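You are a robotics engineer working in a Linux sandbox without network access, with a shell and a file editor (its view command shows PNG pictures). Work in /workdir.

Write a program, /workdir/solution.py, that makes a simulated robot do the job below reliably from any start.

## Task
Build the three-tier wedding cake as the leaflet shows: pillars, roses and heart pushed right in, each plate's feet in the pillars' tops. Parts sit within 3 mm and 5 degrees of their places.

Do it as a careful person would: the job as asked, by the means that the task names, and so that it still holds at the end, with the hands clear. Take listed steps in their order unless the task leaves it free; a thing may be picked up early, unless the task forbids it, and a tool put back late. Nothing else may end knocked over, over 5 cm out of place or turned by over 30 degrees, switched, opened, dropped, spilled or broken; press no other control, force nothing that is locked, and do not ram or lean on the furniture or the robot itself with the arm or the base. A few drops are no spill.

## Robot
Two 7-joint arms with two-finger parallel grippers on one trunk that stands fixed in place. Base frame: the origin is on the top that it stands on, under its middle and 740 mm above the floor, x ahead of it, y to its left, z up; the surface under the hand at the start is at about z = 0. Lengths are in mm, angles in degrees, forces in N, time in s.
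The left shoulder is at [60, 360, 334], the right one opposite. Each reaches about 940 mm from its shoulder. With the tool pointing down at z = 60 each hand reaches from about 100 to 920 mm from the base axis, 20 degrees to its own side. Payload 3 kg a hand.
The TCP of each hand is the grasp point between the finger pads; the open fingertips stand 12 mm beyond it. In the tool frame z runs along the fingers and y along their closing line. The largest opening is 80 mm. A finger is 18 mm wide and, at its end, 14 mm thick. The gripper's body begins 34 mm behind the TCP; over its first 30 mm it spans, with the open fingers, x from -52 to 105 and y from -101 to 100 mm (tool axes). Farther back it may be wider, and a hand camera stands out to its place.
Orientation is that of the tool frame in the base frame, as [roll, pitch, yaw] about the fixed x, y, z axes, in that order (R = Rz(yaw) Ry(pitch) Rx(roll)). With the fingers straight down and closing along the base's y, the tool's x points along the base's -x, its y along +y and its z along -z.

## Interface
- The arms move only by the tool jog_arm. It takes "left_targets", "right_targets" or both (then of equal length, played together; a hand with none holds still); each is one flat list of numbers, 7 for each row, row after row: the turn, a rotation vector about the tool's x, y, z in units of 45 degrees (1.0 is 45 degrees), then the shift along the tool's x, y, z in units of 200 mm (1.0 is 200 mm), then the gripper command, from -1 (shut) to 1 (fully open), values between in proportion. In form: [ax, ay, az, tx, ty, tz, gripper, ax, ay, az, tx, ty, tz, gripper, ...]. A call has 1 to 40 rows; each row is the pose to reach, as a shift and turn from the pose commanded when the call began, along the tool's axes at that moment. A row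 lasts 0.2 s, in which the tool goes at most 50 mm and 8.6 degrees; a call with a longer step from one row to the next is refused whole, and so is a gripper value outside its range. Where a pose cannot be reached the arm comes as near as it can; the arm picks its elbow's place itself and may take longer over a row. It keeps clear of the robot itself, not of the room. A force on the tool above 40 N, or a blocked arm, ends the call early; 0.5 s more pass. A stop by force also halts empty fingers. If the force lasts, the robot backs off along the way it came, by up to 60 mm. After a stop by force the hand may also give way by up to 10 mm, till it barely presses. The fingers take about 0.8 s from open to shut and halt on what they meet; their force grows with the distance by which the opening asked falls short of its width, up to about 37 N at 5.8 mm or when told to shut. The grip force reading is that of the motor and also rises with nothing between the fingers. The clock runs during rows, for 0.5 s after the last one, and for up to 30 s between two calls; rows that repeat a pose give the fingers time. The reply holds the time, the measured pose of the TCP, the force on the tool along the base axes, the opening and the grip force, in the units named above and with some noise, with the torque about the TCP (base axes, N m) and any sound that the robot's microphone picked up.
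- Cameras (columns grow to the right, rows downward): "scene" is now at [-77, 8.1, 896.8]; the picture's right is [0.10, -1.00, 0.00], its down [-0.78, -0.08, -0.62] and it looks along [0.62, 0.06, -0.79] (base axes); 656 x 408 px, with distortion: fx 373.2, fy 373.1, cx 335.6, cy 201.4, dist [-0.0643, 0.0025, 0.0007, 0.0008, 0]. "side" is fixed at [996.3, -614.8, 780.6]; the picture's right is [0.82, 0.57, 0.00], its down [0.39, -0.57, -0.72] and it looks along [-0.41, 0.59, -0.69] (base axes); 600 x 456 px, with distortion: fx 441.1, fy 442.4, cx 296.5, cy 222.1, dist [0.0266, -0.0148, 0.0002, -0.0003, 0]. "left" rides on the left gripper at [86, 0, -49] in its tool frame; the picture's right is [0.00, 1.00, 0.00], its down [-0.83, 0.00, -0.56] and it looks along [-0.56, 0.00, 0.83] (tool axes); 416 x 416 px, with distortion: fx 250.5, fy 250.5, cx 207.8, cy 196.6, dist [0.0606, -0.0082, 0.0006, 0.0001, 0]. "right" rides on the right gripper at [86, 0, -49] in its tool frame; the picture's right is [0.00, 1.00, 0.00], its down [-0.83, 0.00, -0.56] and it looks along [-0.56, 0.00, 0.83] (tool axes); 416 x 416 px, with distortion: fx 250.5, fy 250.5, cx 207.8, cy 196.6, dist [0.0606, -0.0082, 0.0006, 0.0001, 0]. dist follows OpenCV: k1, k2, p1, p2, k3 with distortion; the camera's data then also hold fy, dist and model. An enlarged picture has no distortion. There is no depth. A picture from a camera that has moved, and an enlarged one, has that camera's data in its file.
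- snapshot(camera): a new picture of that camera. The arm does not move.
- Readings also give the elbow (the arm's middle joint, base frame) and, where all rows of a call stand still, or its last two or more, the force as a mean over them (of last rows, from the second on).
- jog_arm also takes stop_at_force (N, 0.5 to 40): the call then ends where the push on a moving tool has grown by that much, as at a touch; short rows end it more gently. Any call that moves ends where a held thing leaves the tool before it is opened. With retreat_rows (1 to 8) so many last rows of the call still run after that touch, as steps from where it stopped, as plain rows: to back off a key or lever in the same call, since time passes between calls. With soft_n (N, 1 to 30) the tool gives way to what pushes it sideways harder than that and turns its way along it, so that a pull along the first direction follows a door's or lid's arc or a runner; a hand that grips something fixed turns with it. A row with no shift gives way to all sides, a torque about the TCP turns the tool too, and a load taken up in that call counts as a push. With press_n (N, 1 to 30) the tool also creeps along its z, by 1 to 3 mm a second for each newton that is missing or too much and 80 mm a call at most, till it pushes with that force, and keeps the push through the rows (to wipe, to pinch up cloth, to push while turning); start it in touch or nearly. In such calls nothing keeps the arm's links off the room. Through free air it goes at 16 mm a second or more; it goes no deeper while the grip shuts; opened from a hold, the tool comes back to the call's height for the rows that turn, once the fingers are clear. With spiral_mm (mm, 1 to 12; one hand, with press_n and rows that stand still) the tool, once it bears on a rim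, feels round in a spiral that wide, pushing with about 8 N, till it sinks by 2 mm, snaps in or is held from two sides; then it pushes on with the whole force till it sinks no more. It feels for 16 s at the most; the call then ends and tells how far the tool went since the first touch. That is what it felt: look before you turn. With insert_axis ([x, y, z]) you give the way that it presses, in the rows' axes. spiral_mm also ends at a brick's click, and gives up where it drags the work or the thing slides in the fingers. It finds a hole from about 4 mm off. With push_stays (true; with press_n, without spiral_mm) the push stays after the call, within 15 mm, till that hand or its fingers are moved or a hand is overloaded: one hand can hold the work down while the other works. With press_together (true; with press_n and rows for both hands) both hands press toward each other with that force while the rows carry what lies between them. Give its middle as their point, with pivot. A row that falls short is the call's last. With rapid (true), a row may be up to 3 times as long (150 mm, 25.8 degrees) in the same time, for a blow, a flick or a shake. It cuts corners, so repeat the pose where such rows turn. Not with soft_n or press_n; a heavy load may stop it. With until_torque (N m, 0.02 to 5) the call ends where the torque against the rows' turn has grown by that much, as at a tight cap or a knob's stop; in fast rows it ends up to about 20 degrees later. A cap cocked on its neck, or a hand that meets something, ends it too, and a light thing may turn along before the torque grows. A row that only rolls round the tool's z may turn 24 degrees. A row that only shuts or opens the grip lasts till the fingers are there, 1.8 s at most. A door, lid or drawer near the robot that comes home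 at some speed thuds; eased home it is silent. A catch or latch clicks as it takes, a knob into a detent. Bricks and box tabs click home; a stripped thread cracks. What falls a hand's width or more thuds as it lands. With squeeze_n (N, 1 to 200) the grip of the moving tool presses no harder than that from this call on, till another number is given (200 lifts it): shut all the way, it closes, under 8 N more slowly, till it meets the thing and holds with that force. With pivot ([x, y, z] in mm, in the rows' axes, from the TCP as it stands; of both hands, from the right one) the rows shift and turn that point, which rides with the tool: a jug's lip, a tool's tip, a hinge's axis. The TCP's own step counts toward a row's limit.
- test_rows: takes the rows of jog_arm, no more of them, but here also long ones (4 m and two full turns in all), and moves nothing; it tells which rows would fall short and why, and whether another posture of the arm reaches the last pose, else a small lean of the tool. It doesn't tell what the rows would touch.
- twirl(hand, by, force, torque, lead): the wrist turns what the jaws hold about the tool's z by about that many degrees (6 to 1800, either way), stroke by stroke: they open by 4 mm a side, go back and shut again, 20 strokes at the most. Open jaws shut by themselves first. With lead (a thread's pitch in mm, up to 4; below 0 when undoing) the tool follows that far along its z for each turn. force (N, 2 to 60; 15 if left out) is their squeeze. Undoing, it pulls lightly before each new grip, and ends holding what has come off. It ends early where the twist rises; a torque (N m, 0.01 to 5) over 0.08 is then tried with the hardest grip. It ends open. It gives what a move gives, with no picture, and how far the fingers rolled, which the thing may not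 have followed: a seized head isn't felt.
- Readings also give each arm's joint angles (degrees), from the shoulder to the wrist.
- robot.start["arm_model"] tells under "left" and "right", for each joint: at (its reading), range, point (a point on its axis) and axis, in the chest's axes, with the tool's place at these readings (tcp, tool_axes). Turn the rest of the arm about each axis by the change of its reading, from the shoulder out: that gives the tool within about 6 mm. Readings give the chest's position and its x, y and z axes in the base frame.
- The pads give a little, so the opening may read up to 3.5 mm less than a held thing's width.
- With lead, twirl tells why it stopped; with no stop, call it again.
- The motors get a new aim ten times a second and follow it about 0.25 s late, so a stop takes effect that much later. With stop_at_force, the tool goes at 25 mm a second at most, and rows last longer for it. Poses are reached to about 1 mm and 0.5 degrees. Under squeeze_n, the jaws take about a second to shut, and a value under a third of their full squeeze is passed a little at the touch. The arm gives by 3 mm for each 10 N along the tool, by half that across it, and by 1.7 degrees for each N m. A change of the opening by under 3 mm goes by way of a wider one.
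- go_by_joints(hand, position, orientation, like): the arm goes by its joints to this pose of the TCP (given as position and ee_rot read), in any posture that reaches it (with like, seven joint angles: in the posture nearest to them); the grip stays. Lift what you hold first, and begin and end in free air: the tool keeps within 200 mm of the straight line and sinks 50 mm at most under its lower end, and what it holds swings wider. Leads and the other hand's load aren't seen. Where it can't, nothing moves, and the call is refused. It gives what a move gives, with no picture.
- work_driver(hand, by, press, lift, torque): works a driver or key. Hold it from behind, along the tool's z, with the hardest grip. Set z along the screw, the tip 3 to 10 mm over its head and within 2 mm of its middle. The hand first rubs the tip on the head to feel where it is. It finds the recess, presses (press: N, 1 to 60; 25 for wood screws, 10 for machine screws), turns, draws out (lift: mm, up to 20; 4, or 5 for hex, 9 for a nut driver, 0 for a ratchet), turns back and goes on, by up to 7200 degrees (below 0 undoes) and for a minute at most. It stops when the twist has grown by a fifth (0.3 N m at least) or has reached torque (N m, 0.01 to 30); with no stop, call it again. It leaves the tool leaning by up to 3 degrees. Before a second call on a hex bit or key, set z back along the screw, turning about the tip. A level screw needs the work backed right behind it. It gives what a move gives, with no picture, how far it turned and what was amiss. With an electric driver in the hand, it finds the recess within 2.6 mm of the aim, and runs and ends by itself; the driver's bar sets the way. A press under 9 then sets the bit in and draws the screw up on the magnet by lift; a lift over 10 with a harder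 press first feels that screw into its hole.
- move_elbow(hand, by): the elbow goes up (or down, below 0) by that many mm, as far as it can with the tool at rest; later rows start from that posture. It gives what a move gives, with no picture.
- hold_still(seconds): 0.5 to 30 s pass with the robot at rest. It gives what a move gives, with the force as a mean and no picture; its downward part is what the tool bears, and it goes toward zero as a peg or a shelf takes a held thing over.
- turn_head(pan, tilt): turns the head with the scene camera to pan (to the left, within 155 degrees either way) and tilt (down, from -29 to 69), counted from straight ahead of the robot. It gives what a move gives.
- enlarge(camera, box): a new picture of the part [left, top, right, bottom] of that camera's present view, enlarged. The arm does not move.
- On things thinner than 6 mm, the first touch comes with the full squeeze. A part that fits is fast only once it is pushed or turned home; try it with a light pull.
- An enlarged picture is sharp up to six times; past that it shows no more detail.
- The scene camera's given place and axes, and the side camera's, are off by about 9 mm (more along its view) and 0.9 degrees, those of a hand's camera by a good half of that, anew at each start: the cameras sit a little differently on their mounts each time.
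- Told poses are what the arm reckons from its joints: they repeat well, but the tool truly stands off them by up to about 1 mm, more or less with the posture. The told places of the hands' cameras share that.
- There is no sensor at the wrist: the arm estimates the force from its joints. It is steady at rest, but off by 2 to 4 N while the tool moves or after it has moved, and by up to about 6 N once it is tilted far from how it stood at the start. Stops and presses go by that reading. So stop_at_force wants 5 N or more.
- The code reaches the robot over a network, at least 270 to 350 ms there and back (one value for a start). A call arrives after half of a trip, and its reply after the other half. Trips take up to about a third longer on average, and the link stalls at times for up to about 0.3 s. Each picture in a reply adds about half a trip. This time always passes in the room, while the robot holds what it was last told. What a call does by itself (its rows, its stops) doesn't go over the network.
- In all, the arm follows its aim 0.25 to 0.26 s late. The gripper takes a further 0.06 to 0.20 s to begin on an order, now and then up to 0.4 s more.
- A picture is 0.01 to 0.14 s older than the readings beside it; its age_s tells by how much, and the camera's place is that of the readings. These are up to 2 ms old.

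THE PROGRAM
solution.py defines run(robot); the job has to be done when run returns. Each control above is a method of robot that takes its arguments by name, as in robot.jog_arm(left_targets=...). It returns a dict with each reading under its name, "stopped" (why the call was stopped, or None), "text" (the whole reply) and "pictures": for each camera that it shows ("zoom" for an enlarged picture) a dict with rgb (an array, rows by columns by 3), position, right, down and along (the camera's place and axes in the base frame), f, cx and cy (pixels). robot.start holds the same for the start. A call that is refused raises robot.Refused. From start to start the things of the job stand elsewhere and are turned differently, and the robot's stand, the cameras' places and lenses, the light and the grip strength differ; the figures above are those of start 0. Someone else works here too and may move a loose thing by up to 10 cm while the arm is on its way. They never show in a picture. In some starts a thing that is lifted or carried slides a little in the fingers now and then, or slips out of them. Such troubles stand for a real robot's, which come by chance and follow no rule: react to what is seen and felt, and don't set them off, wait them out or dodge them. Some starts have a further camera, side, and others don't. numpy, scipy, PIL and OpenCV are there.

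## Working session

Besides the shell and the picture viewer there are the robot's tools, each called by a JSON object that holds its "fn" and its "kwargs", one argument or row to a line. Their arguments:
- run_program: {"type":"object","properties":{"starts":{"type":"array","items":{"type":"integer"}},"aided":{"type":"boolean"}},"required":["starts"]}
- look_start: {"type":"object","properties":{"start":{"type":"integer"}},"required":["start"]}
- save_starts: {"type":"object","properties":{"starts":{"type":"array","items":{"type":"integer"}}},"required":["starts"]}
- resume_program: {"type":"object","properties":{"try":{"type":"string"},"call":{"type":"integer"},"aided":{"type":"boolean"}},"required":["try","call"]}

Start 0 reads:
time_s: 0.0
left_position: [509.9, 132.9, 377.0]
left_ee_rot: [-180.0, 0.0, -180.0]
left_wrist_force: [0.0, 0.0, 0.0]
left_moment: [0.0, 0.0, 0.0]
left_finger_gap: 80.1
left_finger_force: 0.0
left_joint angles: [21.7, -9.3, 4.8, 122.4, 0.9, 66.9, 26.1]
left_elbow: [84.9, 342.0, 658.9]
right_position: [521.6, -201.3, 336.7]
right_ee_rot: [-180.0, 0.0, 179.9]
right_wrist_force: [0.0, 0.0, 0.0]
right_moment: [0.0, 0.0, 0.0]
right_finger_gap: 80.1
right_finger_force: 0.1
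right_joint angles: [13.8, -10.3, 5.0, 129.6, 1.0, 60.6, 18.3]
right_elbow: [82.1, -347.0, 660.1]
chest position: [0.1, -0.1, 333.9]
chest axes: [[1.0, 0.0, 0.0], [0.0, 1.0, 0.0], [0.0, 0.0, 1.0]]
head pan, tilt: [5.6, 51.7]
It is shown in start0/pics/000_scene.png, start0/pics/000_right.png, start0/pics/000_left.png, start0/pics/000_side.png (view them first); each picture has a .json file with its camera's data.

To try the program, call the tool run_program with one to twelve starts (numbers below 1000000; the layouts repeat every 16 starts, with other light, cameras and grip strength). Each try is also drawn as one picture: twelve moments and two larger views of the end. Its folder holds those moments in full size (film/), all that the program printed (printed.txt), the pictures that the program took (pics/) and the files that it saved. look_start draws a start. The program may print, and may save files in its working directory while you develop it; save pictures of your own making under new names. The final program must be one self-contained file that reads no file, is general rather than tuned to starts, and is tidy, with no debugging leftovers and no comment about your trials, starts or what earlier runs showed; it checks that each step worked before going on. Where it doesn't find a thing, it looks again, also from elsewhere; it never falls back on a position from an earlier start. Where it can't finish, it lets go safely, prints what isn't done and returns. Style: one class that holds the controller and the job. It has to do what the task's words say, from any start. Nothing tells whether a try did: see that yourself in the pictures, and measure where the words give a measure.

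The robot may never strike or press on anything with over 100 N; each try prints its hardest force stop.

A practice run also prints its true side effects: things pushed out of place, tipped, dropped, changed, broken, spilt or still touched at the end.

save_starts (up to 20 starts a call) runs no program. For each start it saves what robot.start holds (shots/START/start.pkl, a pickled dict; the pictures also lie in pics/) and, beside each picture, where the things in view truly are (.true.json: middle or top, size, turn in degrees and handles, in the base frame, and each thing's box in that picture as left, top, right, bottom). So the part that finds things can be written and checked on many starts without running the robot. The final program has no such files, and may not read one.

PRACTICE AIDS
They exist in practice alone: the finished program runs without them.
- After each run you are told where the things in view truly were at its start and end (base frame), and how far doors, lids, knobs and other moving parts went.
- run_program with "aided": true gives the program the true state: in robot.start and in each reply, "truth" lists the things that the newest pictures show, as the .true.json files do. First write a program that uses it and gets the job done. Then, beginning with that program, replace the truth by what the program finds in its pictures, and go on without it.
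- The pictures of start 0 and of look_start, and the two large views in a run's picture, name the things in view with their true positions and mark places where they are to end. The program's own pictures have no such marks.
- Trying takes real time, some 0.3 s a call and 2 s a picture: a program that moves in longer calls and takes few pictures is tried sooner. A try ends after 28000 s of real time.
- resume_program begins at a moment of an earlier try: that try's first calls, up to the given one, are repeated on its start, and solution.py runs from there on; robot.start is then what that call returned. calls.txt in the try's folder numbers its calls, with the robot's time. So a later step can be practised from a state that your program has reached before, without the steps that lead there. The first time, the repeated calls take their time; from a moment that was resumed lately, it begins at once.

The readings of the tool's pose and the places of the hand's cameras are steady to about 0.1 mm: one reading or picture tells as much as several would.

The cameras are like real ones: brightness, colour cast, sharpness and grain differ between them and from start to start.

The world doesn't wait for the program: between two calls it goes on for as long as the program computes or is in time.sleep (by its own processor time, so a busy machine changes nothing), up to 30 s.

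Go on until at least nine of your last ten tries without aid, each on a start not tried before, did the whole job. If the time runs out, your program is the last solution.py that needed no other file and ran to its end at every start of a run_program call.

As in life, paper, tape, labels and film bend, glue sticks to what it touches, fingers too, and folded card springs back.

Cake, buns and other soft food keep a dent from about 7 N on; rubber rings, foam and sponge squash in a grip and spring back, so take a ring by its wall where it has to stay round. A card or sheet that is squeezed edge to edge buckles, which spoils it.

```bash
cd /workdir; ls -laR . | head -50; cat start0/pics/*.json; nproc; free -g; python3 -c "import cv2, numpy, scipy; print(cv2.__version__, numpy.__version__, scipy.__version__)"
```

```text
.:
total 16
drwxr-xr-x  4 agent agent 4096 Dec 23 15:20 .
drwxr-xr-x 22 root  root  4096 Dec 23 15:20 ..
drwxr-xr-x  2 agent agent 4096 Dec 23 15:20 pics
drwxr-xr-x  3 agent agent 4096 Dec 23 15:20 start0

./pics:
total 8
drwxr-xr-x 2 agent agent 4096 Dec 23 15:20 .
drwxr-xr-x 4 agent agent 4096 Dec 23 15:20 ..

./start0:
total 12
drwxr-xr-x 3 agent agent 4096 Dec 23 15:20 .
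drwxr-xr-x 4 agent agent 4096 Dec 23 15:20 ..
drwxr-xr-x 2 agent agent 4096 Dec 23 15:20 pics

./start0/pics:
total 1204
drwxr-xr-x 2 agent agent   4096 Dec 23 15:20 .
drwxr-xr-x 3 agent agent   4096 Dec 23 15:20 ..
-rw-r--r-- 1 agent agent    268 Jan  1  1970 000_left.json
-rw-r--r-- 1 agent agent 218286 Jan  1  1970 000_left.png
-rw-r--r-- 1 agent agent    268 Jan  1  1970 000_right.json
-rw-r--r-- 1 agent agent 210601 Jan  1  1970 000_right.png
-rw-r--r-- 1 agent agent    270 Jan  1  1970 000_scene.json
-rw-r--r-- 1 agent agent 350441 Jan  1  1970 000_scene.png
-rw-r--r-- 1 agent agent    274 Jan  1  1970 000_side.json
-rw-r--r-- 1 agent agent 421881 Jan  1  1970 000_side.png
{"position": [424.0, 132.2, 425.9], "right": [0.0012, 1.0, 0.0], "down": [0.8269, -0.0009, 0.5623], "along": [0.5623, -0.0007, -0.8269], "f": 250.5, "cx": 207.8, "cy": 196.6, "fy": 250.5, "dist": [0.0606, -0.0082, 0.0006, 0.0001, 0], "model": "radial", "age_s": 0.117}{"position": [435.9, -201.0, 385.4], "right": [0.0023, 1.0, -0.0], "down": [0.826, -0.0019, 0.5636], "along": [0.5636, -0.0013, -0.826], "f": 250.5, "cx": 207.8, "cy": 196.6, "fy": 250.5, "dist": [0.0606, -0.0082, 0.0006, 0.0001, 0], "model": "radial", "age_s": 0.124}{"position": [-77.0, 8.1, 896.8], "right": [0.0973, -0.9953, 0.0], "down": [-0.7812, -0.0764, -0.6196], "along": [0.6166, 0.0603, -0.785], "f": 373.2, "cx": 335.6, "cy": 201.4, "fy": 373.1, "dist": [-0.0643, 0.0025, 0.0007, 0.0008, 0], "model": "radial", "age_s": 0.126}{"position": [996.3, -614.8, 780.6], "right": [0.8243, 0.5662, 0.0], "down": [0.3927, -0.5716, -0.7205], "along": [-0.4079, 0.5938, -0.6935], "f": 441.1, "cx": 296.5, "cy": 222.1, "fy": 442.4, "dist": [0.0266, -0.0148, 0.0002, -0.0003, 0], "model": "radial", "age_s": 0.118}2
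               total        used        free      shared  buff/cache   available
Mem:               3           0           3           0           0           3
Swap:              0           0           0
4.12.0 2.3.5 1.16.1
```

View /workdir/start0/pics/000_scene.png

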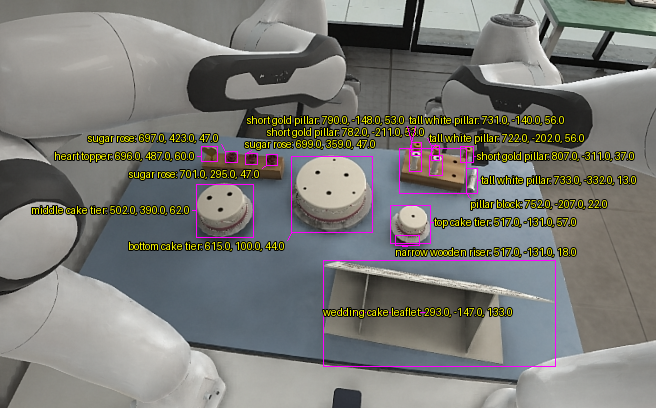

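View /workdir/start0/pics/000_right.png

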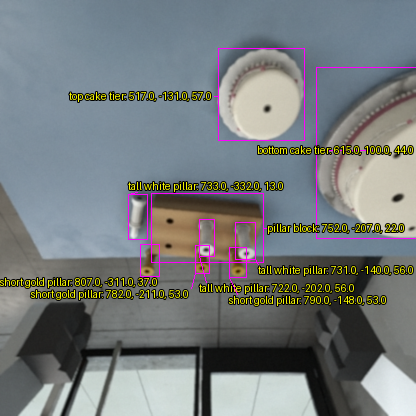

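View /workdir/start0/pics/000_left.png

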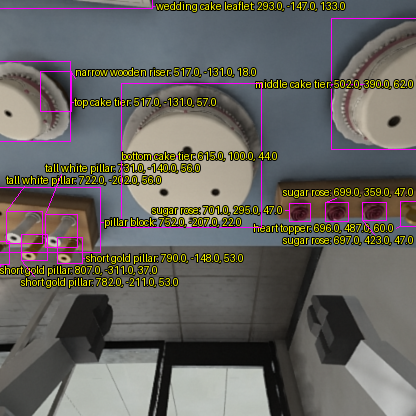

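View /workdir/start0/pics/000_side.png

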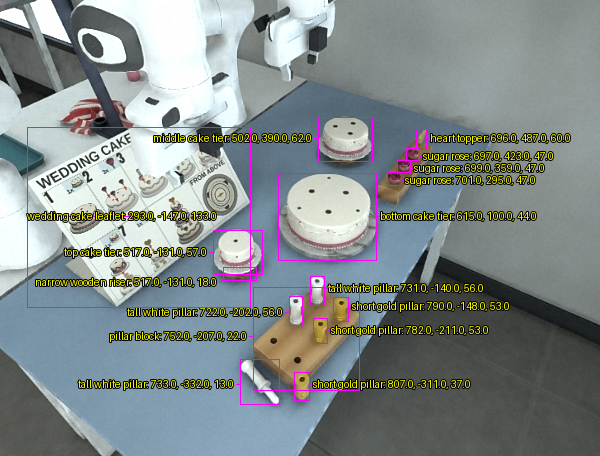

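{"fn": "save_starts", "kwargs": {
  "starts": [0,1,2,3,4,5,6,7,8,9,10,11,12,13,14,15]
}}

```text
shots/0: start.pkl, pics/000_scene.true.json, pics/000_right.true.json, pics/000_left.true.json, pics/000_side.true.json
shots/1: start.pkl, pics/000_scene.true.json, pics/000_right.true.json, pics/000_left.true.json, pics/000_side.true.json
shots/2: start.pkl, pics/000_scene.true.json, pics/000_right.true.json, pics/000_left.true.json, pics/000_side.true.json
shots/3: start.pkl, pics/000_scene.true.json, pics/000_right.true.json, pics/000_left.true.json, pics/000_side.true.json
shots/4: start.pkl, pics/000_scene.true.json, pics/000_right.true.json, pics/000_left.true.json, pics/000_side.true.json
shots/5: start.pkl, pics/000_scene.true.json, pics/000_right.true.json, pics/000_left.true.json, pics/000_side.true.json
shots/6: start.pkl, pics/000_scene.true.json, pics/000_right.true.json, pics/000_left.true.json, pics/000_side.true.json
shots/7: start.pkl, pics/000_scene.true.json, pics/000_right.true.json, pics/000_left.true.json, pics/000_side.true.json
shots/8: start.pkl, pics/000_scene.true.json, pics/000_right.true.json, pics/000_left.true.json, pics/000_side.true.json
shots/9: start.pkl, pics/000_scene.true.json, pics/000_right.true.json, pics/000_left.true.json, pics/000_side.true.json
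shots/10: start.pkl, pics/000_scene.true.json, pics/000_right.true.json, pics/000_left.true.json, pics/000_side.true.json
shots/11: start.pkl, pics/000_scene.true.json, pics/000_right.true.json, pics/000_left.true.json, pics/000_side.true.json
shots/12: start.pkl, pics/000_scene.true.json, pics/000_right.true.json, pics/000_left.true.json, pics/000_side.true.json
shots/13: start.pkl, pics/000_scene.true.json, pics/000_right.true.json, pics/000_left.true.json, pics/000_side.true.json
shots/14: start.pkl, pics/000_scene.true.json, pics/000_right.true.json, pics/000_left.true.json, pics/000_side.true.json
shots/15: start.pkl, pics/000_scene.true.json, pics/000_right.true.json, pics/000_left.true.json, pics/000_side.true.json
```

```bash
cd /workdir; ls shots shots/0 shots/0/pics; cat shots/0/pics/*side.true.json
```

```text
shots:
0
1
10
11
12
13
14
15
2
3
4
5
6
7
8
9

shots/0:
pics
start.pkl

shots/0/pics:
000_left.json
000_left.png
000_left.true.json
000_right.json
000_right.png
000_right.true.json
000_scene.json
000_scene.png
000_scene.true.json
000_side.json
000_side.png
000_side.true.json
{"time_s": 0.0, "things": [{"name": "middle cake tier", "centre": [502.0, 390.0, 62.0], "size": [158.0, 158.0, 66.0], "yaw": 110.0, "tilt": 0, "foot_top_z": [29.0, 95.0], "box": [318, 117, 372, 161]}, {"name": "top cake tier", "centre": [517.0, -131.0, 57.0], "size": [106.0, 106.0, 56.0], "yaw": 102.0, "tilt": 0, "foot_top_z": [29.0, 85.0], "box": [213, 230, 262, 274]}, {"name": "heart topper", "centre": [696.0, 487.0, 60.0], "size": [48.0, 16.0, 75.0], "yaw": 92.0, "tilt": 0, "foot_top_z": [22.0, 97.0], "box": [416, 129, 426, 149]}, {"name": "tall white pillar", "centre": [733.0, -332.0, 13.0], "size": [26.0, 26.0, 96.0], "yaw": -105.0, "tilt": 91, "foot_top_z": [-6.0, 31.0], "box":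 [240, 359, 279, 404]}, {"name": "short gold pillar", "centre": [807.0, -311.0, 37.0], "size": [26.0, 26.0, 73.0], "yaw": -36.0, "tilt": 0, "foot_top_z": [0.0, 73.0], "box": [294, 372, 309, 400]}, {"name": "sugar rose", "centre": [701.0, 295.0, 47.0], "size": [32.0, 32.0, 49.0], "yaw": 92.0, "tilt": 0, "foot_top_z": [22.0, 71.0], "box": [387, 172, 401, 185]}, {"name": "tall white pillar", "centre": [722.0, -202.0, 56.0], "size": [26.0, 26.0, 96.0], "yaw": 82.0, "tilt": 0, "foot_top_z": [8.0, 104.0], "box": [289, 296, 302, 325]}, {"name": "short gold pillar", "centre": [782.0, -211.0, 53.0], "size": [26.0, 26.0, 73.0], "yaw": 82.0, "tilt": 0, "foot_top_z": [16.0, 89.0], "box": [313, 318, 327, 343]}, {"name": "sugar rose", "centre": [699.0, 359.0, 47.0], "size": [32.0, 32.0, 49.0], "yaw": 92.0, "tilt": 0, "foot_top_z": [22.0, 71.0], "box": [397, 160, 410, 172]}, {"name": "tall white pillar", "centre": [731.0, -140.0, 56.0], "size": [26.0, 26.0, 96.0], "yaw": 82.0, "tilt": 0, "foot_top_z": [8.0, 104.0], "box": [310, 276, 324, 305]}, {"name": "short gold pillar", "centre": [790.0, -148.0, 53.0], "size": [26.0, 26.0, 73.0], "yaw": 82.0, "tilt": 0, "foot_top_z": [16.0, 89.0], "box": [333, 297, 348, 321]}, {"name": "sugar rose", "centre": [697.0, 423.0, 47.0], "size": [32.0, 32.0, 49.0], "yaw": 92.0, "tilt": 0, "foot_top_z": [22.0, 71.0], "box": [406, 148, 419, 160]}, {"name": "narrow wooden riser", "centre": [517.0, -131.0, 18.0], "size": [78.0, 78.0, 36.0], "yaw": 102.0, "tilt": 0, "foot_top_z": [0.0, 36.0], "box": [223, 267, 256, 280]}, {"name": "wedding cake leaflet", "centre": [293.0, -147.0, 133.0], "size": [420.0, 193.0, 265.0], "yaw": 86.0, "tilt": 0, "foot_top_z": [0.0, 265.0], "box": [27, 127, 250, 307]}, {"name": "bottom cake tier", "centre": [615.0, 100.0, 44.0], "size":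 [244.0, 244.0, 88.0], "yaw": 90.0, "tilt": 0, "foot_top_z": [0.0, 88.0], "box": [278, 173, 376, 260]}, {"name": "pillar block", "centre": [752.0, -207.0, 22.0], "size": [190.0, 110.0, 44.0], "yaw": 82.0, "tilt": 0, "foot_top_z": [0.0, 44.0], "box": [253, 287, 359, 390]}]}
```

```bash
cd /workdir; cat > /tmp/dump.py <<'E'
import json,glob,pickle
for s in range(16):
    seen={}
    for f in glob.glob(f'shots/{s}/pics/*.true.json'):
        d=json.load(open(f))
        for t in d['things']:
            seen[(t['name'],tuple(t['centre']))]=t
    st=pickle.load(open(f'shots/{s}/start.pkl','rb'))
    print('=====',s, st['left_position'],st['right_position'],st['chest position'],st['head pan, tilt'])
    for k in sorted(seen):
        t=seen[k]
        print('  ',t['name'],t['centre'],t['size'],t['yaw'],t['tilt'],t['foot_top_z'],{a:b for a,b in t.items() if a not in('name','centre','size','yaw','tilt','foot_top_z','box')} or '')
E
python3 /tmp/dump.py | head -150; python3 -c "
import pickle
st=pickle.load(open('/workdir/shots/0/start.pkl','rb'))
for k,v in st.items():
    if k!='pictures': print(k,':',v)
print({k:{a:(b if a!='rgb' else b.shape) for a,b in v.items()} for k,v in st['pictures'].items()})
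"
```

```text
===== 0 [509.9, 132.9, 377.0] [521.6, -201.3, 336.7] [0.1, -0.1, 333.9] [5.6, 51.7]
   bottom cake tier [615.0, 100.0, 44.0] [244.0, 244.0, 88.0] 90.0 0 [0.0, 88.0] 
   heart topper [696.0, 487.0, 60.0] [48.0, 16.0, 75.0] 92.0 0 [22.0, 97.0] 
   middle cake tier [502.0, 390.0, 62.0] [158.0, 158.0, 66.0] 110.0 0 [29.0, 95.0] 
   narrow wooden riser [517.0, -131.0, 18.0] [78.0, 78.0, 36.0] 102.0 0 [0.0, 36.0] 
   pillar block [752.0, -207.0, 22.0] [190.0, 110.0, 44.0] 82.0 0 [0.0, 44.0] 
   short gold pillar [782.0, -211.0, 53.0] [26.0, 26.0, 73.0] 82.0 0 [16.0, 89.0] 
   short gold pillar [790.0, -148.0, 53.0] [26.0, 26.0, 73.0] 82.0 0 [16.0, 89.0] 
   short gold pillar [807.0, -311.0, 37.0] [26.0, 26.0, 73.0] -36.0 0 [0.0, 73.0] 
   sugar rose [697.0, 423.0, 47.0] [32.0, 32.0, 49.0] 92.0 0 [22.0, 71.0] 
   sugar rose [699.0, 359.0, 47.0] [32.0, 32.0, 49.0] 92.0 0 [22.0, 71.0] 
   sugar rose [701.0, 295.0, 47.0] [32.0, 32.0, 49.0] 92.0 0 [22.0, 71.0] 
   tall white pillar [722.0, -202.0, 56.0] [26.0, 26.0, 96.0] 82.0 0 [8.0, 104.0] 
   tall white pillar [731.0, -140.0, 56.0] [26.0, 26.0, 96.0] 82.0 0 [8.0, 104.0] 
   tall white pillar [733.0, -332.0, 13.0] [26.0, 26.0, 96.0] -105.0 91 [-6.0, 31.0] 
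   top cake tier [517.0, -131.0, 57.0] [106.0, 106.0, 56.0] 102.0 0 [29.0, 85.0] 
   wedding cake leaflet [293.0, -147.0, 133.0] [420.0, 193.0, 265.0] 86.0 0 [0.0, 265.0] 
===== 1 [630.9, 264.8, 311.9] [590.0, -374.9, 344.9] [0.2, 0.1, 334.1] [13.2, 53.9]
   bottom cake tier [615.0, 50.0, 44.0] [244.0, 244.0, 88.0] 90.0 0 [0.0, 88.0] 
   flower block [777.0, 365.0, 22.0] [250.0, 60.0, 44.0] 96.0 0 [0.0, 44.0] 
   heart topper [768.0, 461.0, 60.0] [48.0, 16.0, 75.0] 96.0 0 [22.0, 97.0] 
   middle cake tier [520.0, 293.0, 62.0] [158.0, 158.0, 66.0] 89.0 0 [29.0, 95.0] 
   short gold pillar [747.0, -268.0, 53.0] [26.0, 26.0, 73.0] 89.0 0 [16.0, 89.0] 
   short gold pillar [749.0, -205.0, 53.0] [26.0, 26.0, 73.0] 89.0 0 [16.0, 89.0] 
   short gold pillar [750.0, -142.0, 53.0] [26.0, 26.0, 73.0] 89.0 0 [16.0, 89.0] 
   sugar rose [774.0, 397.0, 47.0] [32.0, 32.0, 49.0] 96.0 0 [22.0, 71.0] 
   sugar rose [780.0, 334.0, 47.0] [32.0, 32.0, 49.0] 96.0 0 [22.0, 71.0] 
   sugar rose [787.0, 270.0, 47.0] [32.0, 32.0, 49.0] 96.0 0 [22.0, 71.0] 
   tall white pillar [687.0, -266.0, 56.0] [26.0, 26.0, 96.0] 89.0 0 [8.0, 104.0] 
   tall white pillar [689.0, -203.0, 56.0] [26.0, 26.0, 96.0] 89.0 0 [8.0, 104.0] 
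   tall white pillar [690.0, -140.0, 56.0] [26.0, 26.0, 96.0] 89.0 0 [8.0, 104.0] 
   top cake tier [547.0, -233.0, 57.0] [106.0, 106.0, 56.0] 123.0 0 [29.0, 85.0] 
   wedding cake leaflet [341.0, -340.0, 133.0] [420.0, 193.0, 265.0] 87.0 0 [0.0, 265.0] 
   wide wooden riser [520.0, 293.0, 18.0] [104.0, 104.0, 36.0] 89.0 0 [0.0, 36.0] 
===== 2 [542.7, 156.1, 381.5] [610.0, -329.4, 311.5] [0.1, -0.0, 333.9] [3.9, 51.9]
   bottom cake tier [615.0, 50.0, 44.0] [244.0, 244.0, 88.0] 90.0 0 [0.0, 88.0] 
   heart topper [739.0, 471.0, 60.0] [48.0, 16.0, 75.0] 102.0 0 [22.0, 97.0] 
   middle cake tier [496.0, 309.0, 62.0] [158.0, 158.0, 66.0] 96.0 0 [29.0, 95.0] 
   narrow wooden riser [524.0, -166.0, 18.0] [78.0, 78.0, 36.0] 97.0 0 [0.0, 36.0] 
   pillar block [715.0, -203.0, 22.0] [190.0, 110.0, 44.0] 69.0 0 [0.0, 44.0] 
   short gold pillar [721.0, -272.0, 53.0] [26.0, 26.0, 73.0] 69.0 0 [16.0, 89.0] 
   short gold pillar [743.0, -213.0, 53.0] [26.0, 26.0, 73.0] 69.0 0 [16.0, 89.0] 
   short gold pillar [765.0, -155.0, 53.0] [26.0, 26.0, 73.0] 69.0 0 [16.0, 89.0] 
   sugar rose [752.0, 408.0, 47.0] [32.0, 32.0, 49.0] 102.0 0 [22.0, 71.0] 
   sugar rose [766.0, 345.0, 47.0] [32.0, 32.0, 49.0] 102.0 0 [22.0, 71.0] 
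   sugar rose [779.0, 283.0, 47.0] [32.0, 32.0, 49.0] 102.0 0 [22.0, 71.0] 
   tall white pillar [687.0, -192.0, 56.0] [26.0, 26.0, 96.0] 69.0 0 [8.0, 104.0] 
   tall white pillar [709.0, -133.0, 56.0] [26.0, 26.0, 96.0] 69.0 0 [8.0, 104.0] 
   tall white pillar [750.0, -355.0, 13.0] [26.0, 26.0, 96.0] 62.0 91 [-1.0, 27.0] 
   top cake tier [524.0, -166.0, 57.0] [106.0, 106.0, 56.0] 97.0 0 [29.0, 85.0] 
   wedding cake leaflet [340.0, -152.0, 133.0] [420.0, 193.0, 265.0] 92.0 0 [0.0, 265.0] 
===== 3 [598.0, 153.3, 372.3] [612.9, -266.5, 291.3] [0.0, 0.1, 334.1] [4.4, 51.5]
   bottom cake tier [615.0, 50.0, 44.0] [244.0, 244.0, 88.0] 90.0 0 [0.0, 88.0] 
   heart topper [699.0, 470.0, 60.0] [48.0, 16.0, 75.0] 92.0 0 [22.0, 97.0] 
   middle cake tier [506.0, 318.0, 62.0] [158.0, 158.0, 66.0] 68.0 0 [29.0, 95.0] 
   narrow wooden riser [545.0, -232.0, 18.0] [78.0, 78.0, 36.0] 62.0 0 [0.0, 36.0] 
   pillar block [711.0, -223.0, 22.0] [190.0, 110.0, 44.0] 107.0 0 [0.0, 44.0] 
   short gold pillar [692.0, -113.0, 37.0] [26.0, 26.0, 73.0] 119.0 0 [0.0, 73.0] 
   short gold pillar [740.0, -214.0, 53.0] [26.0, 26.0, 73.0] 107.0 0 [16.0, 89.0] 
   short gold pillar [758.0, -275.0, 53.0] [26.0, 26.0, 73.0] 107.0 0 [16.0, 89.0] 
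   sugar rose [702.0, 406.0, 47.0] [32.0, 32.0, 49.0] 92.0 0 [22.0, 71.0] 
   sugar rose [704.0, 342.0, 47.0] [32.0, 32.0, 49.0] 92.0 0 [22.0, 71.0] 
   sugar rose [707.0, 278.0, 47.0] [32.0, 32.0, 49.0] 92.0 0 [22.0, 71.0] 
   tall white pillar [665.0, -171.0, 56.0] [26.0, 26.0, 96.0] 107.0 0 [8.0, 104.0] 
   tall white pillar [683.0, -232.0, 56.0] [26.0, 26.0, 96.0] 107.0 0 [8.0, 104.0] 
   tall white pillar [701.0, -292.0, 56.0] [26.0, 26.0, 96.0] 107.0 0 [8.0, 104.0] 
   top cake tier [545.0, -232.0, 57.0] [106.0, 106.0, 56.0] 62.0 0 [29.0, 85.0] 
   wedding cake leaflet [347.0, -290.0, 133.0] [420.0, 193.0, 265.0] 93.0 0 [0.0, 265.0] 
===== 4 [578.0, 183.3, 311.8] [578.9, -246.2, 337.1] [0.0, -0.0, 334.0] [11.1, 51.9]
   bottom cake tier [615.0, 100.0, 44.0] [244.0, 244.0, 88.0] 90.0 0 [0.0, 88.0] 
   heart topper [701.0, 542.0, 60.0] [48.0, 16.0, 75.0] 98.0 0 [22.0, 97.0] 
   middle cake tier [519.0, 349.0, 62.0] [158.0, 158.0, 66.0] 124.0 0 [29.0, 95.0] 
   narrow wooden riser [579.0, -197.0, 18.0] [78.0, 78.0, 36.0] 90.0 0 [0.0, 36.0] 
   short gold pillar [772.0, -87.0, 53.0] [26.0, 26.0, 73.0] 103.0 0 [16.0, 89.0] 
   short gold pillar [786.0, -149.0, 53.0] [26.0, 26.0, 73.0] 103.0 0 [16.0, 89.0] 
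   short gold pillar [787.0, -323.0, 37.0] [26.0, 26.0, 73.0] 114.0 0 [0.0, 73.0] 
   sugar rose [710.0, 478.0, 47.0] [32.0, 32.0, 49.0] 98.0 0 [22.0, 71.0] 
   sugar rose [718.0, 415.0, 47.0] [32.0, 32.0, 49.0] 98.0 0 [22.0, 71.0] 
   sugar rose [727.0, 351.0, 47.0] [32.0, 32.0, 49.0] 98.0 0 [22.0, 71.0] 
   tall white pillar [713.0, -100.0, 56.0] [26.0, 26.0, 96.0] 103.0 0 [8.0, 104.0] 
   tall white pillar [727.0, -162.0, 56.0] [26.0, 26.0, 96.0] 103.0 0 [8.0, 104.0] 
   tall white pillar [738.0, -289.0, 13.0] [26.0, 26.0, 96.0] 91.0 91 [-1.0, 27.0] 
   top cake tier [579.0, -197.0, 57.0] [106.0, 106.0, 56.0] 90.0 0 [29.0, 85.0] 
   wedding cake leaflet [362.0, -259.0, 133.0] [420.0, 193.0, 265.0] 91.0 0 [0.0, 265.0] 
   wide wooden riser [519.0, 349.0, 18.0] [104.0, 104.0, 36.0] 124.0 0 [0.0, 36.0] 
===== 5 [647.7, 156.8, 281.2] [598.4, -253.4, 378.4] [0.0, -0.0, 333.9] [0.6, 50.8]
   bottom cake tier [615.0, 50.0, 44.0] [244.0, 244.0, 88.0] 90.0 0 [0.0, 88.0] 
   flower block [719.0, 361.0, 22.0] [250.0, 60.0, 44.0] 99.0 0 [0.0, 44.0] 
   heart topper [705.0, 456.0, 60.0] [48.0, 16.0, 75.0] 99.0 0 [22.0, 97.0] 
   middle cake tier [566.0, 319.0, 62.0] [158.0, 158.0, 66.0] 83.0 0 [29.0, 95.0] 
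   narrow wooden riser [588.0, -172.0, 18.0] [78.0, 78.0, 36.0] 82.0 0 [0.0, 36.0] 
   short gold pillar [769.0, -151.0, 53.0] [26.0, 26.0, 73.0] 95.0 0 [16.0, 89.0] 
   short gold pillar [775.0, -213.0, 53.0] [26.0, 26.0, 73.0] 95.0 0 [16.0, 89.0] 
   short gold pillar [781.0, -276.0, 53.0] [26.0, 26.0, 73.0] 95.0 0 [16.0, 89.0] 
   sugar rose [715.0, 392.0, 47.0] [32.0, 32.0, 49.0] 99.0 0 [22.0, 71.0] 
   sugar rose [724.0, 329.0, 47.0] [32.0, 32.0, 49.0] 99.0 0 [22.0, 71.0] 
   sugar rose [734.0, 266.0, 47.0] [32.0, 32.0, 49.0] 99.0 0 [22.0, 71.0] 
   tall white pillar [709.0, -156.0, 56.0] [26.0, 26.0, 96.0] 95.0 0 [8.0, 104.0] 
   tall white pillar [715.0, -219.0, 56.0] [26.0, 26.0, 96.0] 95.0 0 [8.0, 104.0] 
   tall white pillar [721.0, -282.0, 56.0] [26.0, 26.0, 96.0] 95.0 0 [8.0, 104.0] 
   top cake tier [588.0, -172.0, 57.0] [106.0, 106.0, 56.0] 82.0 0 [29.0, 85.0] 
   wide wooden riser [566.0, 319.0, 18.0] [104.0, 104.0, 36.0] 83.0 0 [0.0, 36.0] 
===== 6 [547.5, 191.3, 303.4] [499.1, -346.8, 373.8] [-0.1, 0.1, 333.9] [8.9, 52.8]
   bottom cake tier [615.0, 50.0, 44.0] [244.0, 244.0, 88.0] 90.0 0 [0.0, 88.0] 
   heart topper [749.0, 473.0, 60.0] [48.0, 16.0, 75.0] 94.0 0 [22.0, 97.0] 
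   middle cake tier [533.0, 310.0, 62.0] [158.0, 158.0, 66.0] 106.0 0 [29.0, 95.0] 
   narrow wooden riser [534.0, -223.0, 18.0] [78.0, 78.0, 36.0] 86.0 0 [0.0, 36.0] 
   short gold pillar [720.0, -174.0, 53.0] [26.0, 26.0, 73.0] 105.0 0 [16.0, 89.0] 
   short gold pillar [736.0, -235.0, 53.0] [26.0, 26.0, 73.0] 105.0 0 [16.0, 89.0] 
   short gold pillar [752.0, -296.0, 53.0] [26.0, 26.0, 73.0] 105.0 0 [16.0, 89.0] 
   sugar rose [753.0, 409.0, 47.0] [32.0, 32.0, 49.0] 94.0 0 [22.0, 71.0] 
   sugar rose [758.0, 345.0, 47.0] [32.0, 32.0, 49.0] 94.0 0 [22.0, 71.0] 
   sugar rose [763.0, 281.0, 47.0] [32.0, 32.0, 49.0] 94.0 0 [22.0, 71.0] 
   tall white pillar [662.0, -189.0, 56.0] [26.0, 26.0, 96.0] 105.0 0 [8.0, 104.0] 
   tall white pillar [678.0, -250.0, 56.0] [26.0, 26.0, 96.0] 105.0 0 [8.0, 104.0] 
   tall white pillar [694.0, -311.0, 56.0] [26.0, 26.0, 96.0] 105.0 0 [8.0, 104.0] 
   top cake tier [534.0, -223.0, 57.0] [106.0, 106.0, 56.0] 86.0 0 [29.0, 85.0] 
   wedding cake leaflet [295.0, -197.0, 133.0] [420.0, 193.0, 265.0] 99.0 0 [0.0, 265.0] 
   wide wooden riser [533.0, 310.0, 18.0] [104.0, 104.0, 36.0] 106.0 0 [0.0, 36.0] 
===== 7 [650.3, 244.9, 274.9] [514.2, -303.9, 290.2] [-0.0, 0.0, 334.1] [2.9, 52.5]
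   bottom cake tier [615.0, 50.0, 44.0] [244.0, 244.0, 88.0] 90.0 0 [0.0, 88.0] 
   flower block [748.0, 355.0, 22.0] [250.0, 60.0, 44.0] 109.0 0 [0.0, 44.0] 
   heart topper [717.0, 446.0, 60.0] [48.0, 16.0, 75.0] 109.0 0 [22.0, 97.0] 
   middle cake tier [485.0, 344.0, 62.0] [158.0, 158.0, 66.0] 117.0 0 [29.0, 95.0] 
   narrow wooden riser [562.0, -177.0, 18.0] [78.0, 78.0, 36.0] 74.0 0 [0.0, 36.0] 
   short gold pillar [735.0, -102.0, 37.0] [26.0, 26.0, 73.0] -166.0 0 [0.0, 73.0] 
   short gold pillar [773.0, -262.0, 53.0] [26.0, 26.0, 73.0] 104.0 0 [16.0, 89.0] 
   short gold pillar [788.0, -323.0, 53.0] [26.0, 26.0, 73.0] 104.0 0 [16.0, 89.0] 
   sugar rose [738.0, 385.0, 47.0] [32.0, 32.0, 49.0] 109.0 0 [22.0, 71.0] 
   sugar rose [758.0, 325.0, 47.0] [32.0, 32.0, 49.0] 109.0 0 [22.0, 71.0] 
   sugar rose [779.0, 264.0, 47.0] [32.0, 32.0, 49.0] 109.0 0 [22.0, 71.0] 
   tall white pillar [699.0, -216.0, 56.0] [26.0, 26.0, 96.0] 104.0 0 [8.0, 104.0] 
   tall white pillar [715.0, -277.0, 56.0] [26.0, 26.0, 96.0] 104.0 0 [8.0, 104.0] 
   tall white pillar [730.0, -338.0, 56.0] [26.0, 26.0, 96.0] 104.0 0 [8.0, 104.0] 
   top cake tier [562.0, -177.0, 57.0] [106.0, 106.0, 56.0] 74.0 0 [29.0, 85.0] 
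   wedding cake leaflet [319.0, -296.0, 133.0] [420.0, 193.0, 265.0] 90.0 0 [0.0, 265.0] 
===== 8 [461.0, 244.8, 355.8] [538.8, -230.3, 332.5] [-0.0, 0.1, 333.9] [16.8, 40.2]
   bottom cake tier [615.0, 100.0, 44.0] [244.0, 244.0, 88.0] 90.0 0 [0.0, 88.0] 
   heart topper [731.0, 495.0, 60.0] [48.0, 16.0, 75.0] 87.0 0 [22.0, 97.0] 
   middle cake tier [496.0, 347.0, 62.0] [158.0, 158.0, 66.0] 116.0 0 [29.0, 95.0] 
   narrow wooden riser [513.0, -114.0, 18.0] [78.0, 78.0, 36.0] 81.0 0 [0.0, 36.0] 
   pillar block [715.0, -158.0, 22.0] [190.0, 110.0, 44.0] 76.0 0 [0.0, 44.0] 
   short gold pillar [734.0, 23.0, 13.0] [26.0, 26.0, 73.0] 161.0 91 [-4.0, 29.0] 
   short gold pillar [736.0, -294.0, 37.0] [26.0, 26.0, 73.0] 123.0 0 [0.0, 73.0] 
   short gold pillar [744.0, -166.0, 53.0] [26.0, 26.0, 73.0] 76.0 0 [16.0, 89.0] 
   sugar rose [722.0, 303.0, 47.0] [32.0, 32.0, 49.0] 87.0 0 [22.0, 71.0] 
   sugar rose [725.0, 367.0, 47.0] [32.0, 32.0, 49.0] 87.0 0 [22.0, 71.0] 
   sugar rose [728.0, 431.0, 47.0] [32.0, 32.0, 49.0] 87.0 0 [22.0, 71.0] 
   tall white pillar [671.0, -212.0, 56.0] [26.0, 26.0, 96.0] 76.0 0 [8.0, 104.0] 
   tall white pillar [686.0, -151.0, 56.0] [26.0, 26.0, 96.0] 76.0 0 [8.0, 104.0] 
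stopped : None
text : time_s: 0.0
left_position: [509.9, 132.9, 377.0]
left_ee_rot: [-180.0, 0.0, -180.0]
left_wrist_force: [0.0, 0.0, 0.0]
left_moment: [0.0, 0.0, 0.0]
left_finger_gap: 80.1
left_finger_force: 0.0
left_joint angles: [21.7, -9.3, 4.8, 122.4, 0.9, 66.9, 26.1]
left_elbow: [84.9, 342.0, 658.9]
right_position: [521.6, -201.3, 336.7]
right_ee_rot: [-180.0, 0.0, 179.9]
right_wrist_force: [0.0, 0.0, 0.0]
right_moment: [0.0, 0.0, 0.0]
right_finger_gap: 80.1
right_finger_force: 0.1
right_joint angles: [13.8, -10.3, 5.0, 129.6, 1.0, 60.6, 18.3]
right_elbow: [82.1, -347.0, 660.1]
chest position: [0.1, -0.1, 333.9]
chest axes: [[1.0, 0.0, 0.0], [0.0, 1.0, 0.0], [0.0, 0.0, 1.0]]
head pan, tilt: [5.6, 51.7]
time_s : 0.0
left_position : [509.9, 132.9, 377.0]
left_ee_rot : [-180.0, 0.0, -180.0]
left_wrist_force : [0.0, 0.0, 0.0]
left_moment : [0.0, 0.0, 0.0]
left_finger_gap : 80.1
left_finger_force : 0.0
left_joint angles : [21.7, -9.3, 4.8, 122.4, 0.9, 66.9, 26.1]
left_elbow : [84.9, 342.0, 658.9]
right_position : [521.6, -201.3, 336.7]
right_ee_rot : [-180.0, 0.0, 179.9]
right_wrist_force : [0.0, 0.0, 0.0]
right_moment : [0.0, 0.0, 0.0]
right_finger_gap : 80.1
right_finger_force : 0.1
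right_joint angles : [13.8, -10.3, 5.0, 129.6, 1.0, 60.6, 18.3]
right_elbow : [82.1, -347.0, 660.1]
chest position : [0.1, -0.1, 333.9]
chest axes : [[1.0, 0.0, 0.0], [0.0, 1.0, 0.0], [0.0, 0.0, 1.0]]
head pan, tilt : [5.6, 51.7]
arm_model : {'left': {'at': [21.72, -9.31, 4.8, 122.4, 0.87, 66.91, 26.1], 'range': [[-164.0, 164.0], [-99.0, 99.0], [-164.0, 164.0], [6.0, 174.0], [-164.0, 164.0], [-33.0, 179.0], [-209.0, 119.0]], 'point': [[60.0, 360.0, 0.0], [60.0, 360.0, 0.0], [12.5, 378.9, 311.9], [85.3, 342.5, 325.2], [431.0, 171.7, 250.3], [431.0, 171.7, 250.3], [509.9, 132.9, 143.2]], 'axis': [[0.0, 0.0, -1.0], [0.37, 0.929, 0.0], [0.1503, -0.0599, -0.9868], [0.4454, 0.8952, 0.0135], [-0.8258, 0.4049, 0.3926], [0.4401, 0.898, -0.0004], [0.0005, 0.0002, 1.0]], 'slides': [False, False, False, False, False, False, False], 'tcp': [509.9, 132.9, 43.2], 'tool_axes': [[-1.0, 0.0002, 0.0005], [0.0002, 1.0, -0.0002], [-0.0005, -0.0002, -1.0]]}, 'right': {'at': [13.78, -10.29, 4.99, 129.58, 1.01, 60.65, 18.26], 'range': [[-164.0, 164.0], [-99.0, 99.0], [-164.0, 164.0], [6.0, 174.0], [-164.0, 164.0], [-33.0, 179.0], [-209.0, 119.0]], 'point': [[60.0, -360.0, 0.0], [60.0, -360.0, 0.0], [5.2, -373.5, 311.0], [82.0, -347.2, 325.6], [438.0, -228.7, 209.5], [438.0, -228.7, 209.5], [521.6, -201.2, 102.5]], 'axis': [[0.0, 0.0, 1.0], [-0.2382, 0.9712, 0.0], [-0.1735, -0.0426, 0.9839], [-0.3204, 0.9472, -0.0155], [0.8283, 0.2722, -0.4897], [-0.3122, 0.95, -0.0001], [0.0005, 0.0, -1.0]], 'slides': [False, False, False, False, False, False, False], 'tcp': [521.7, -201.2, 2.5], 'tool_axes': [[-1.0, 0.0012, -0.0005], [0.0012, 1.0, 0.0], [0.0005, 0.0, -1.0]]}}
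{'scene': {'position': array([-77. ,   8.1, 896.8]), 'right': array([ 0.0973, -0.9953,  0.    ]), 'down': array([-0.7812, -0.0764, -0.6196]), 'along': array([ 0.6166,  0.0603, -0.785 ]), 'f': 373.2, 'cx': 335.6, 'cy': 201.4, 'fy': 373.1, 'dist': array([-0.0643,  0.0025,  0.0007,  0.0008,  0.    ]), 'model': 'radial', 'age_s': 0.126, 'rgb': (408, 656, 3)}, 'right': {'position': array([ 435.9, -201. ,  385.4]), 'right': array([ 0.0023,  1.    , -0.    ]), 'down': array([ 0.826 , -0.0019,  0.5636]), 'along': array([ 0.5636, -0.0013, -0.826 ]), 'f': 250.5, 'cx': 207.8, 'cy': 196.6, 'fy': 250.5, 'dist': array([ 0.0606, -0.0082,  0.0006,  0.0001,  0.    ]), 'model': 'radial', 'age_s': 0.124, 'rgb': (416, 416, 3)}, 'left': {'position': array([424. , 132.2, 425.9]), 'right': array([0.0012, 1.    , 0.    ]), 'down': array([ 0.8269, -0.0009,  0.5623]), 'along': array([ 5.623e-01, -7.000e-04, -8.269e-01]), 'f': 250.5, 'cx': 207.8, 'cy': 196.6, 'fy': 250.5, 'dist': array([ 0.0606, -0.0082,  0.0006,  0.0001,  0.    ]), 'model': 'radial', 'age_s': 0.117, 'rgb': (416, 416, 3)}, 'side': {'position': array([ 996.3, -614.8,  780.6]), 'right': array([0.8243, 0.5662, 0.    ]), 'down': array([ 0.3927, -0.5716, -0.7205]), 'along': array([-0.4079,  0.5938, -0.6935]), 'f': 441.1, 'cx': 296.5, 'cy': 222.1, 'fy': 442.4, 'dist': array([ 0.0266, -0.0148,  0.0002, -0.0003,  0.    ]), 'model': 'radial', 'age_s': 0.118, 'rgb': (456, 600, 3)}}
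```

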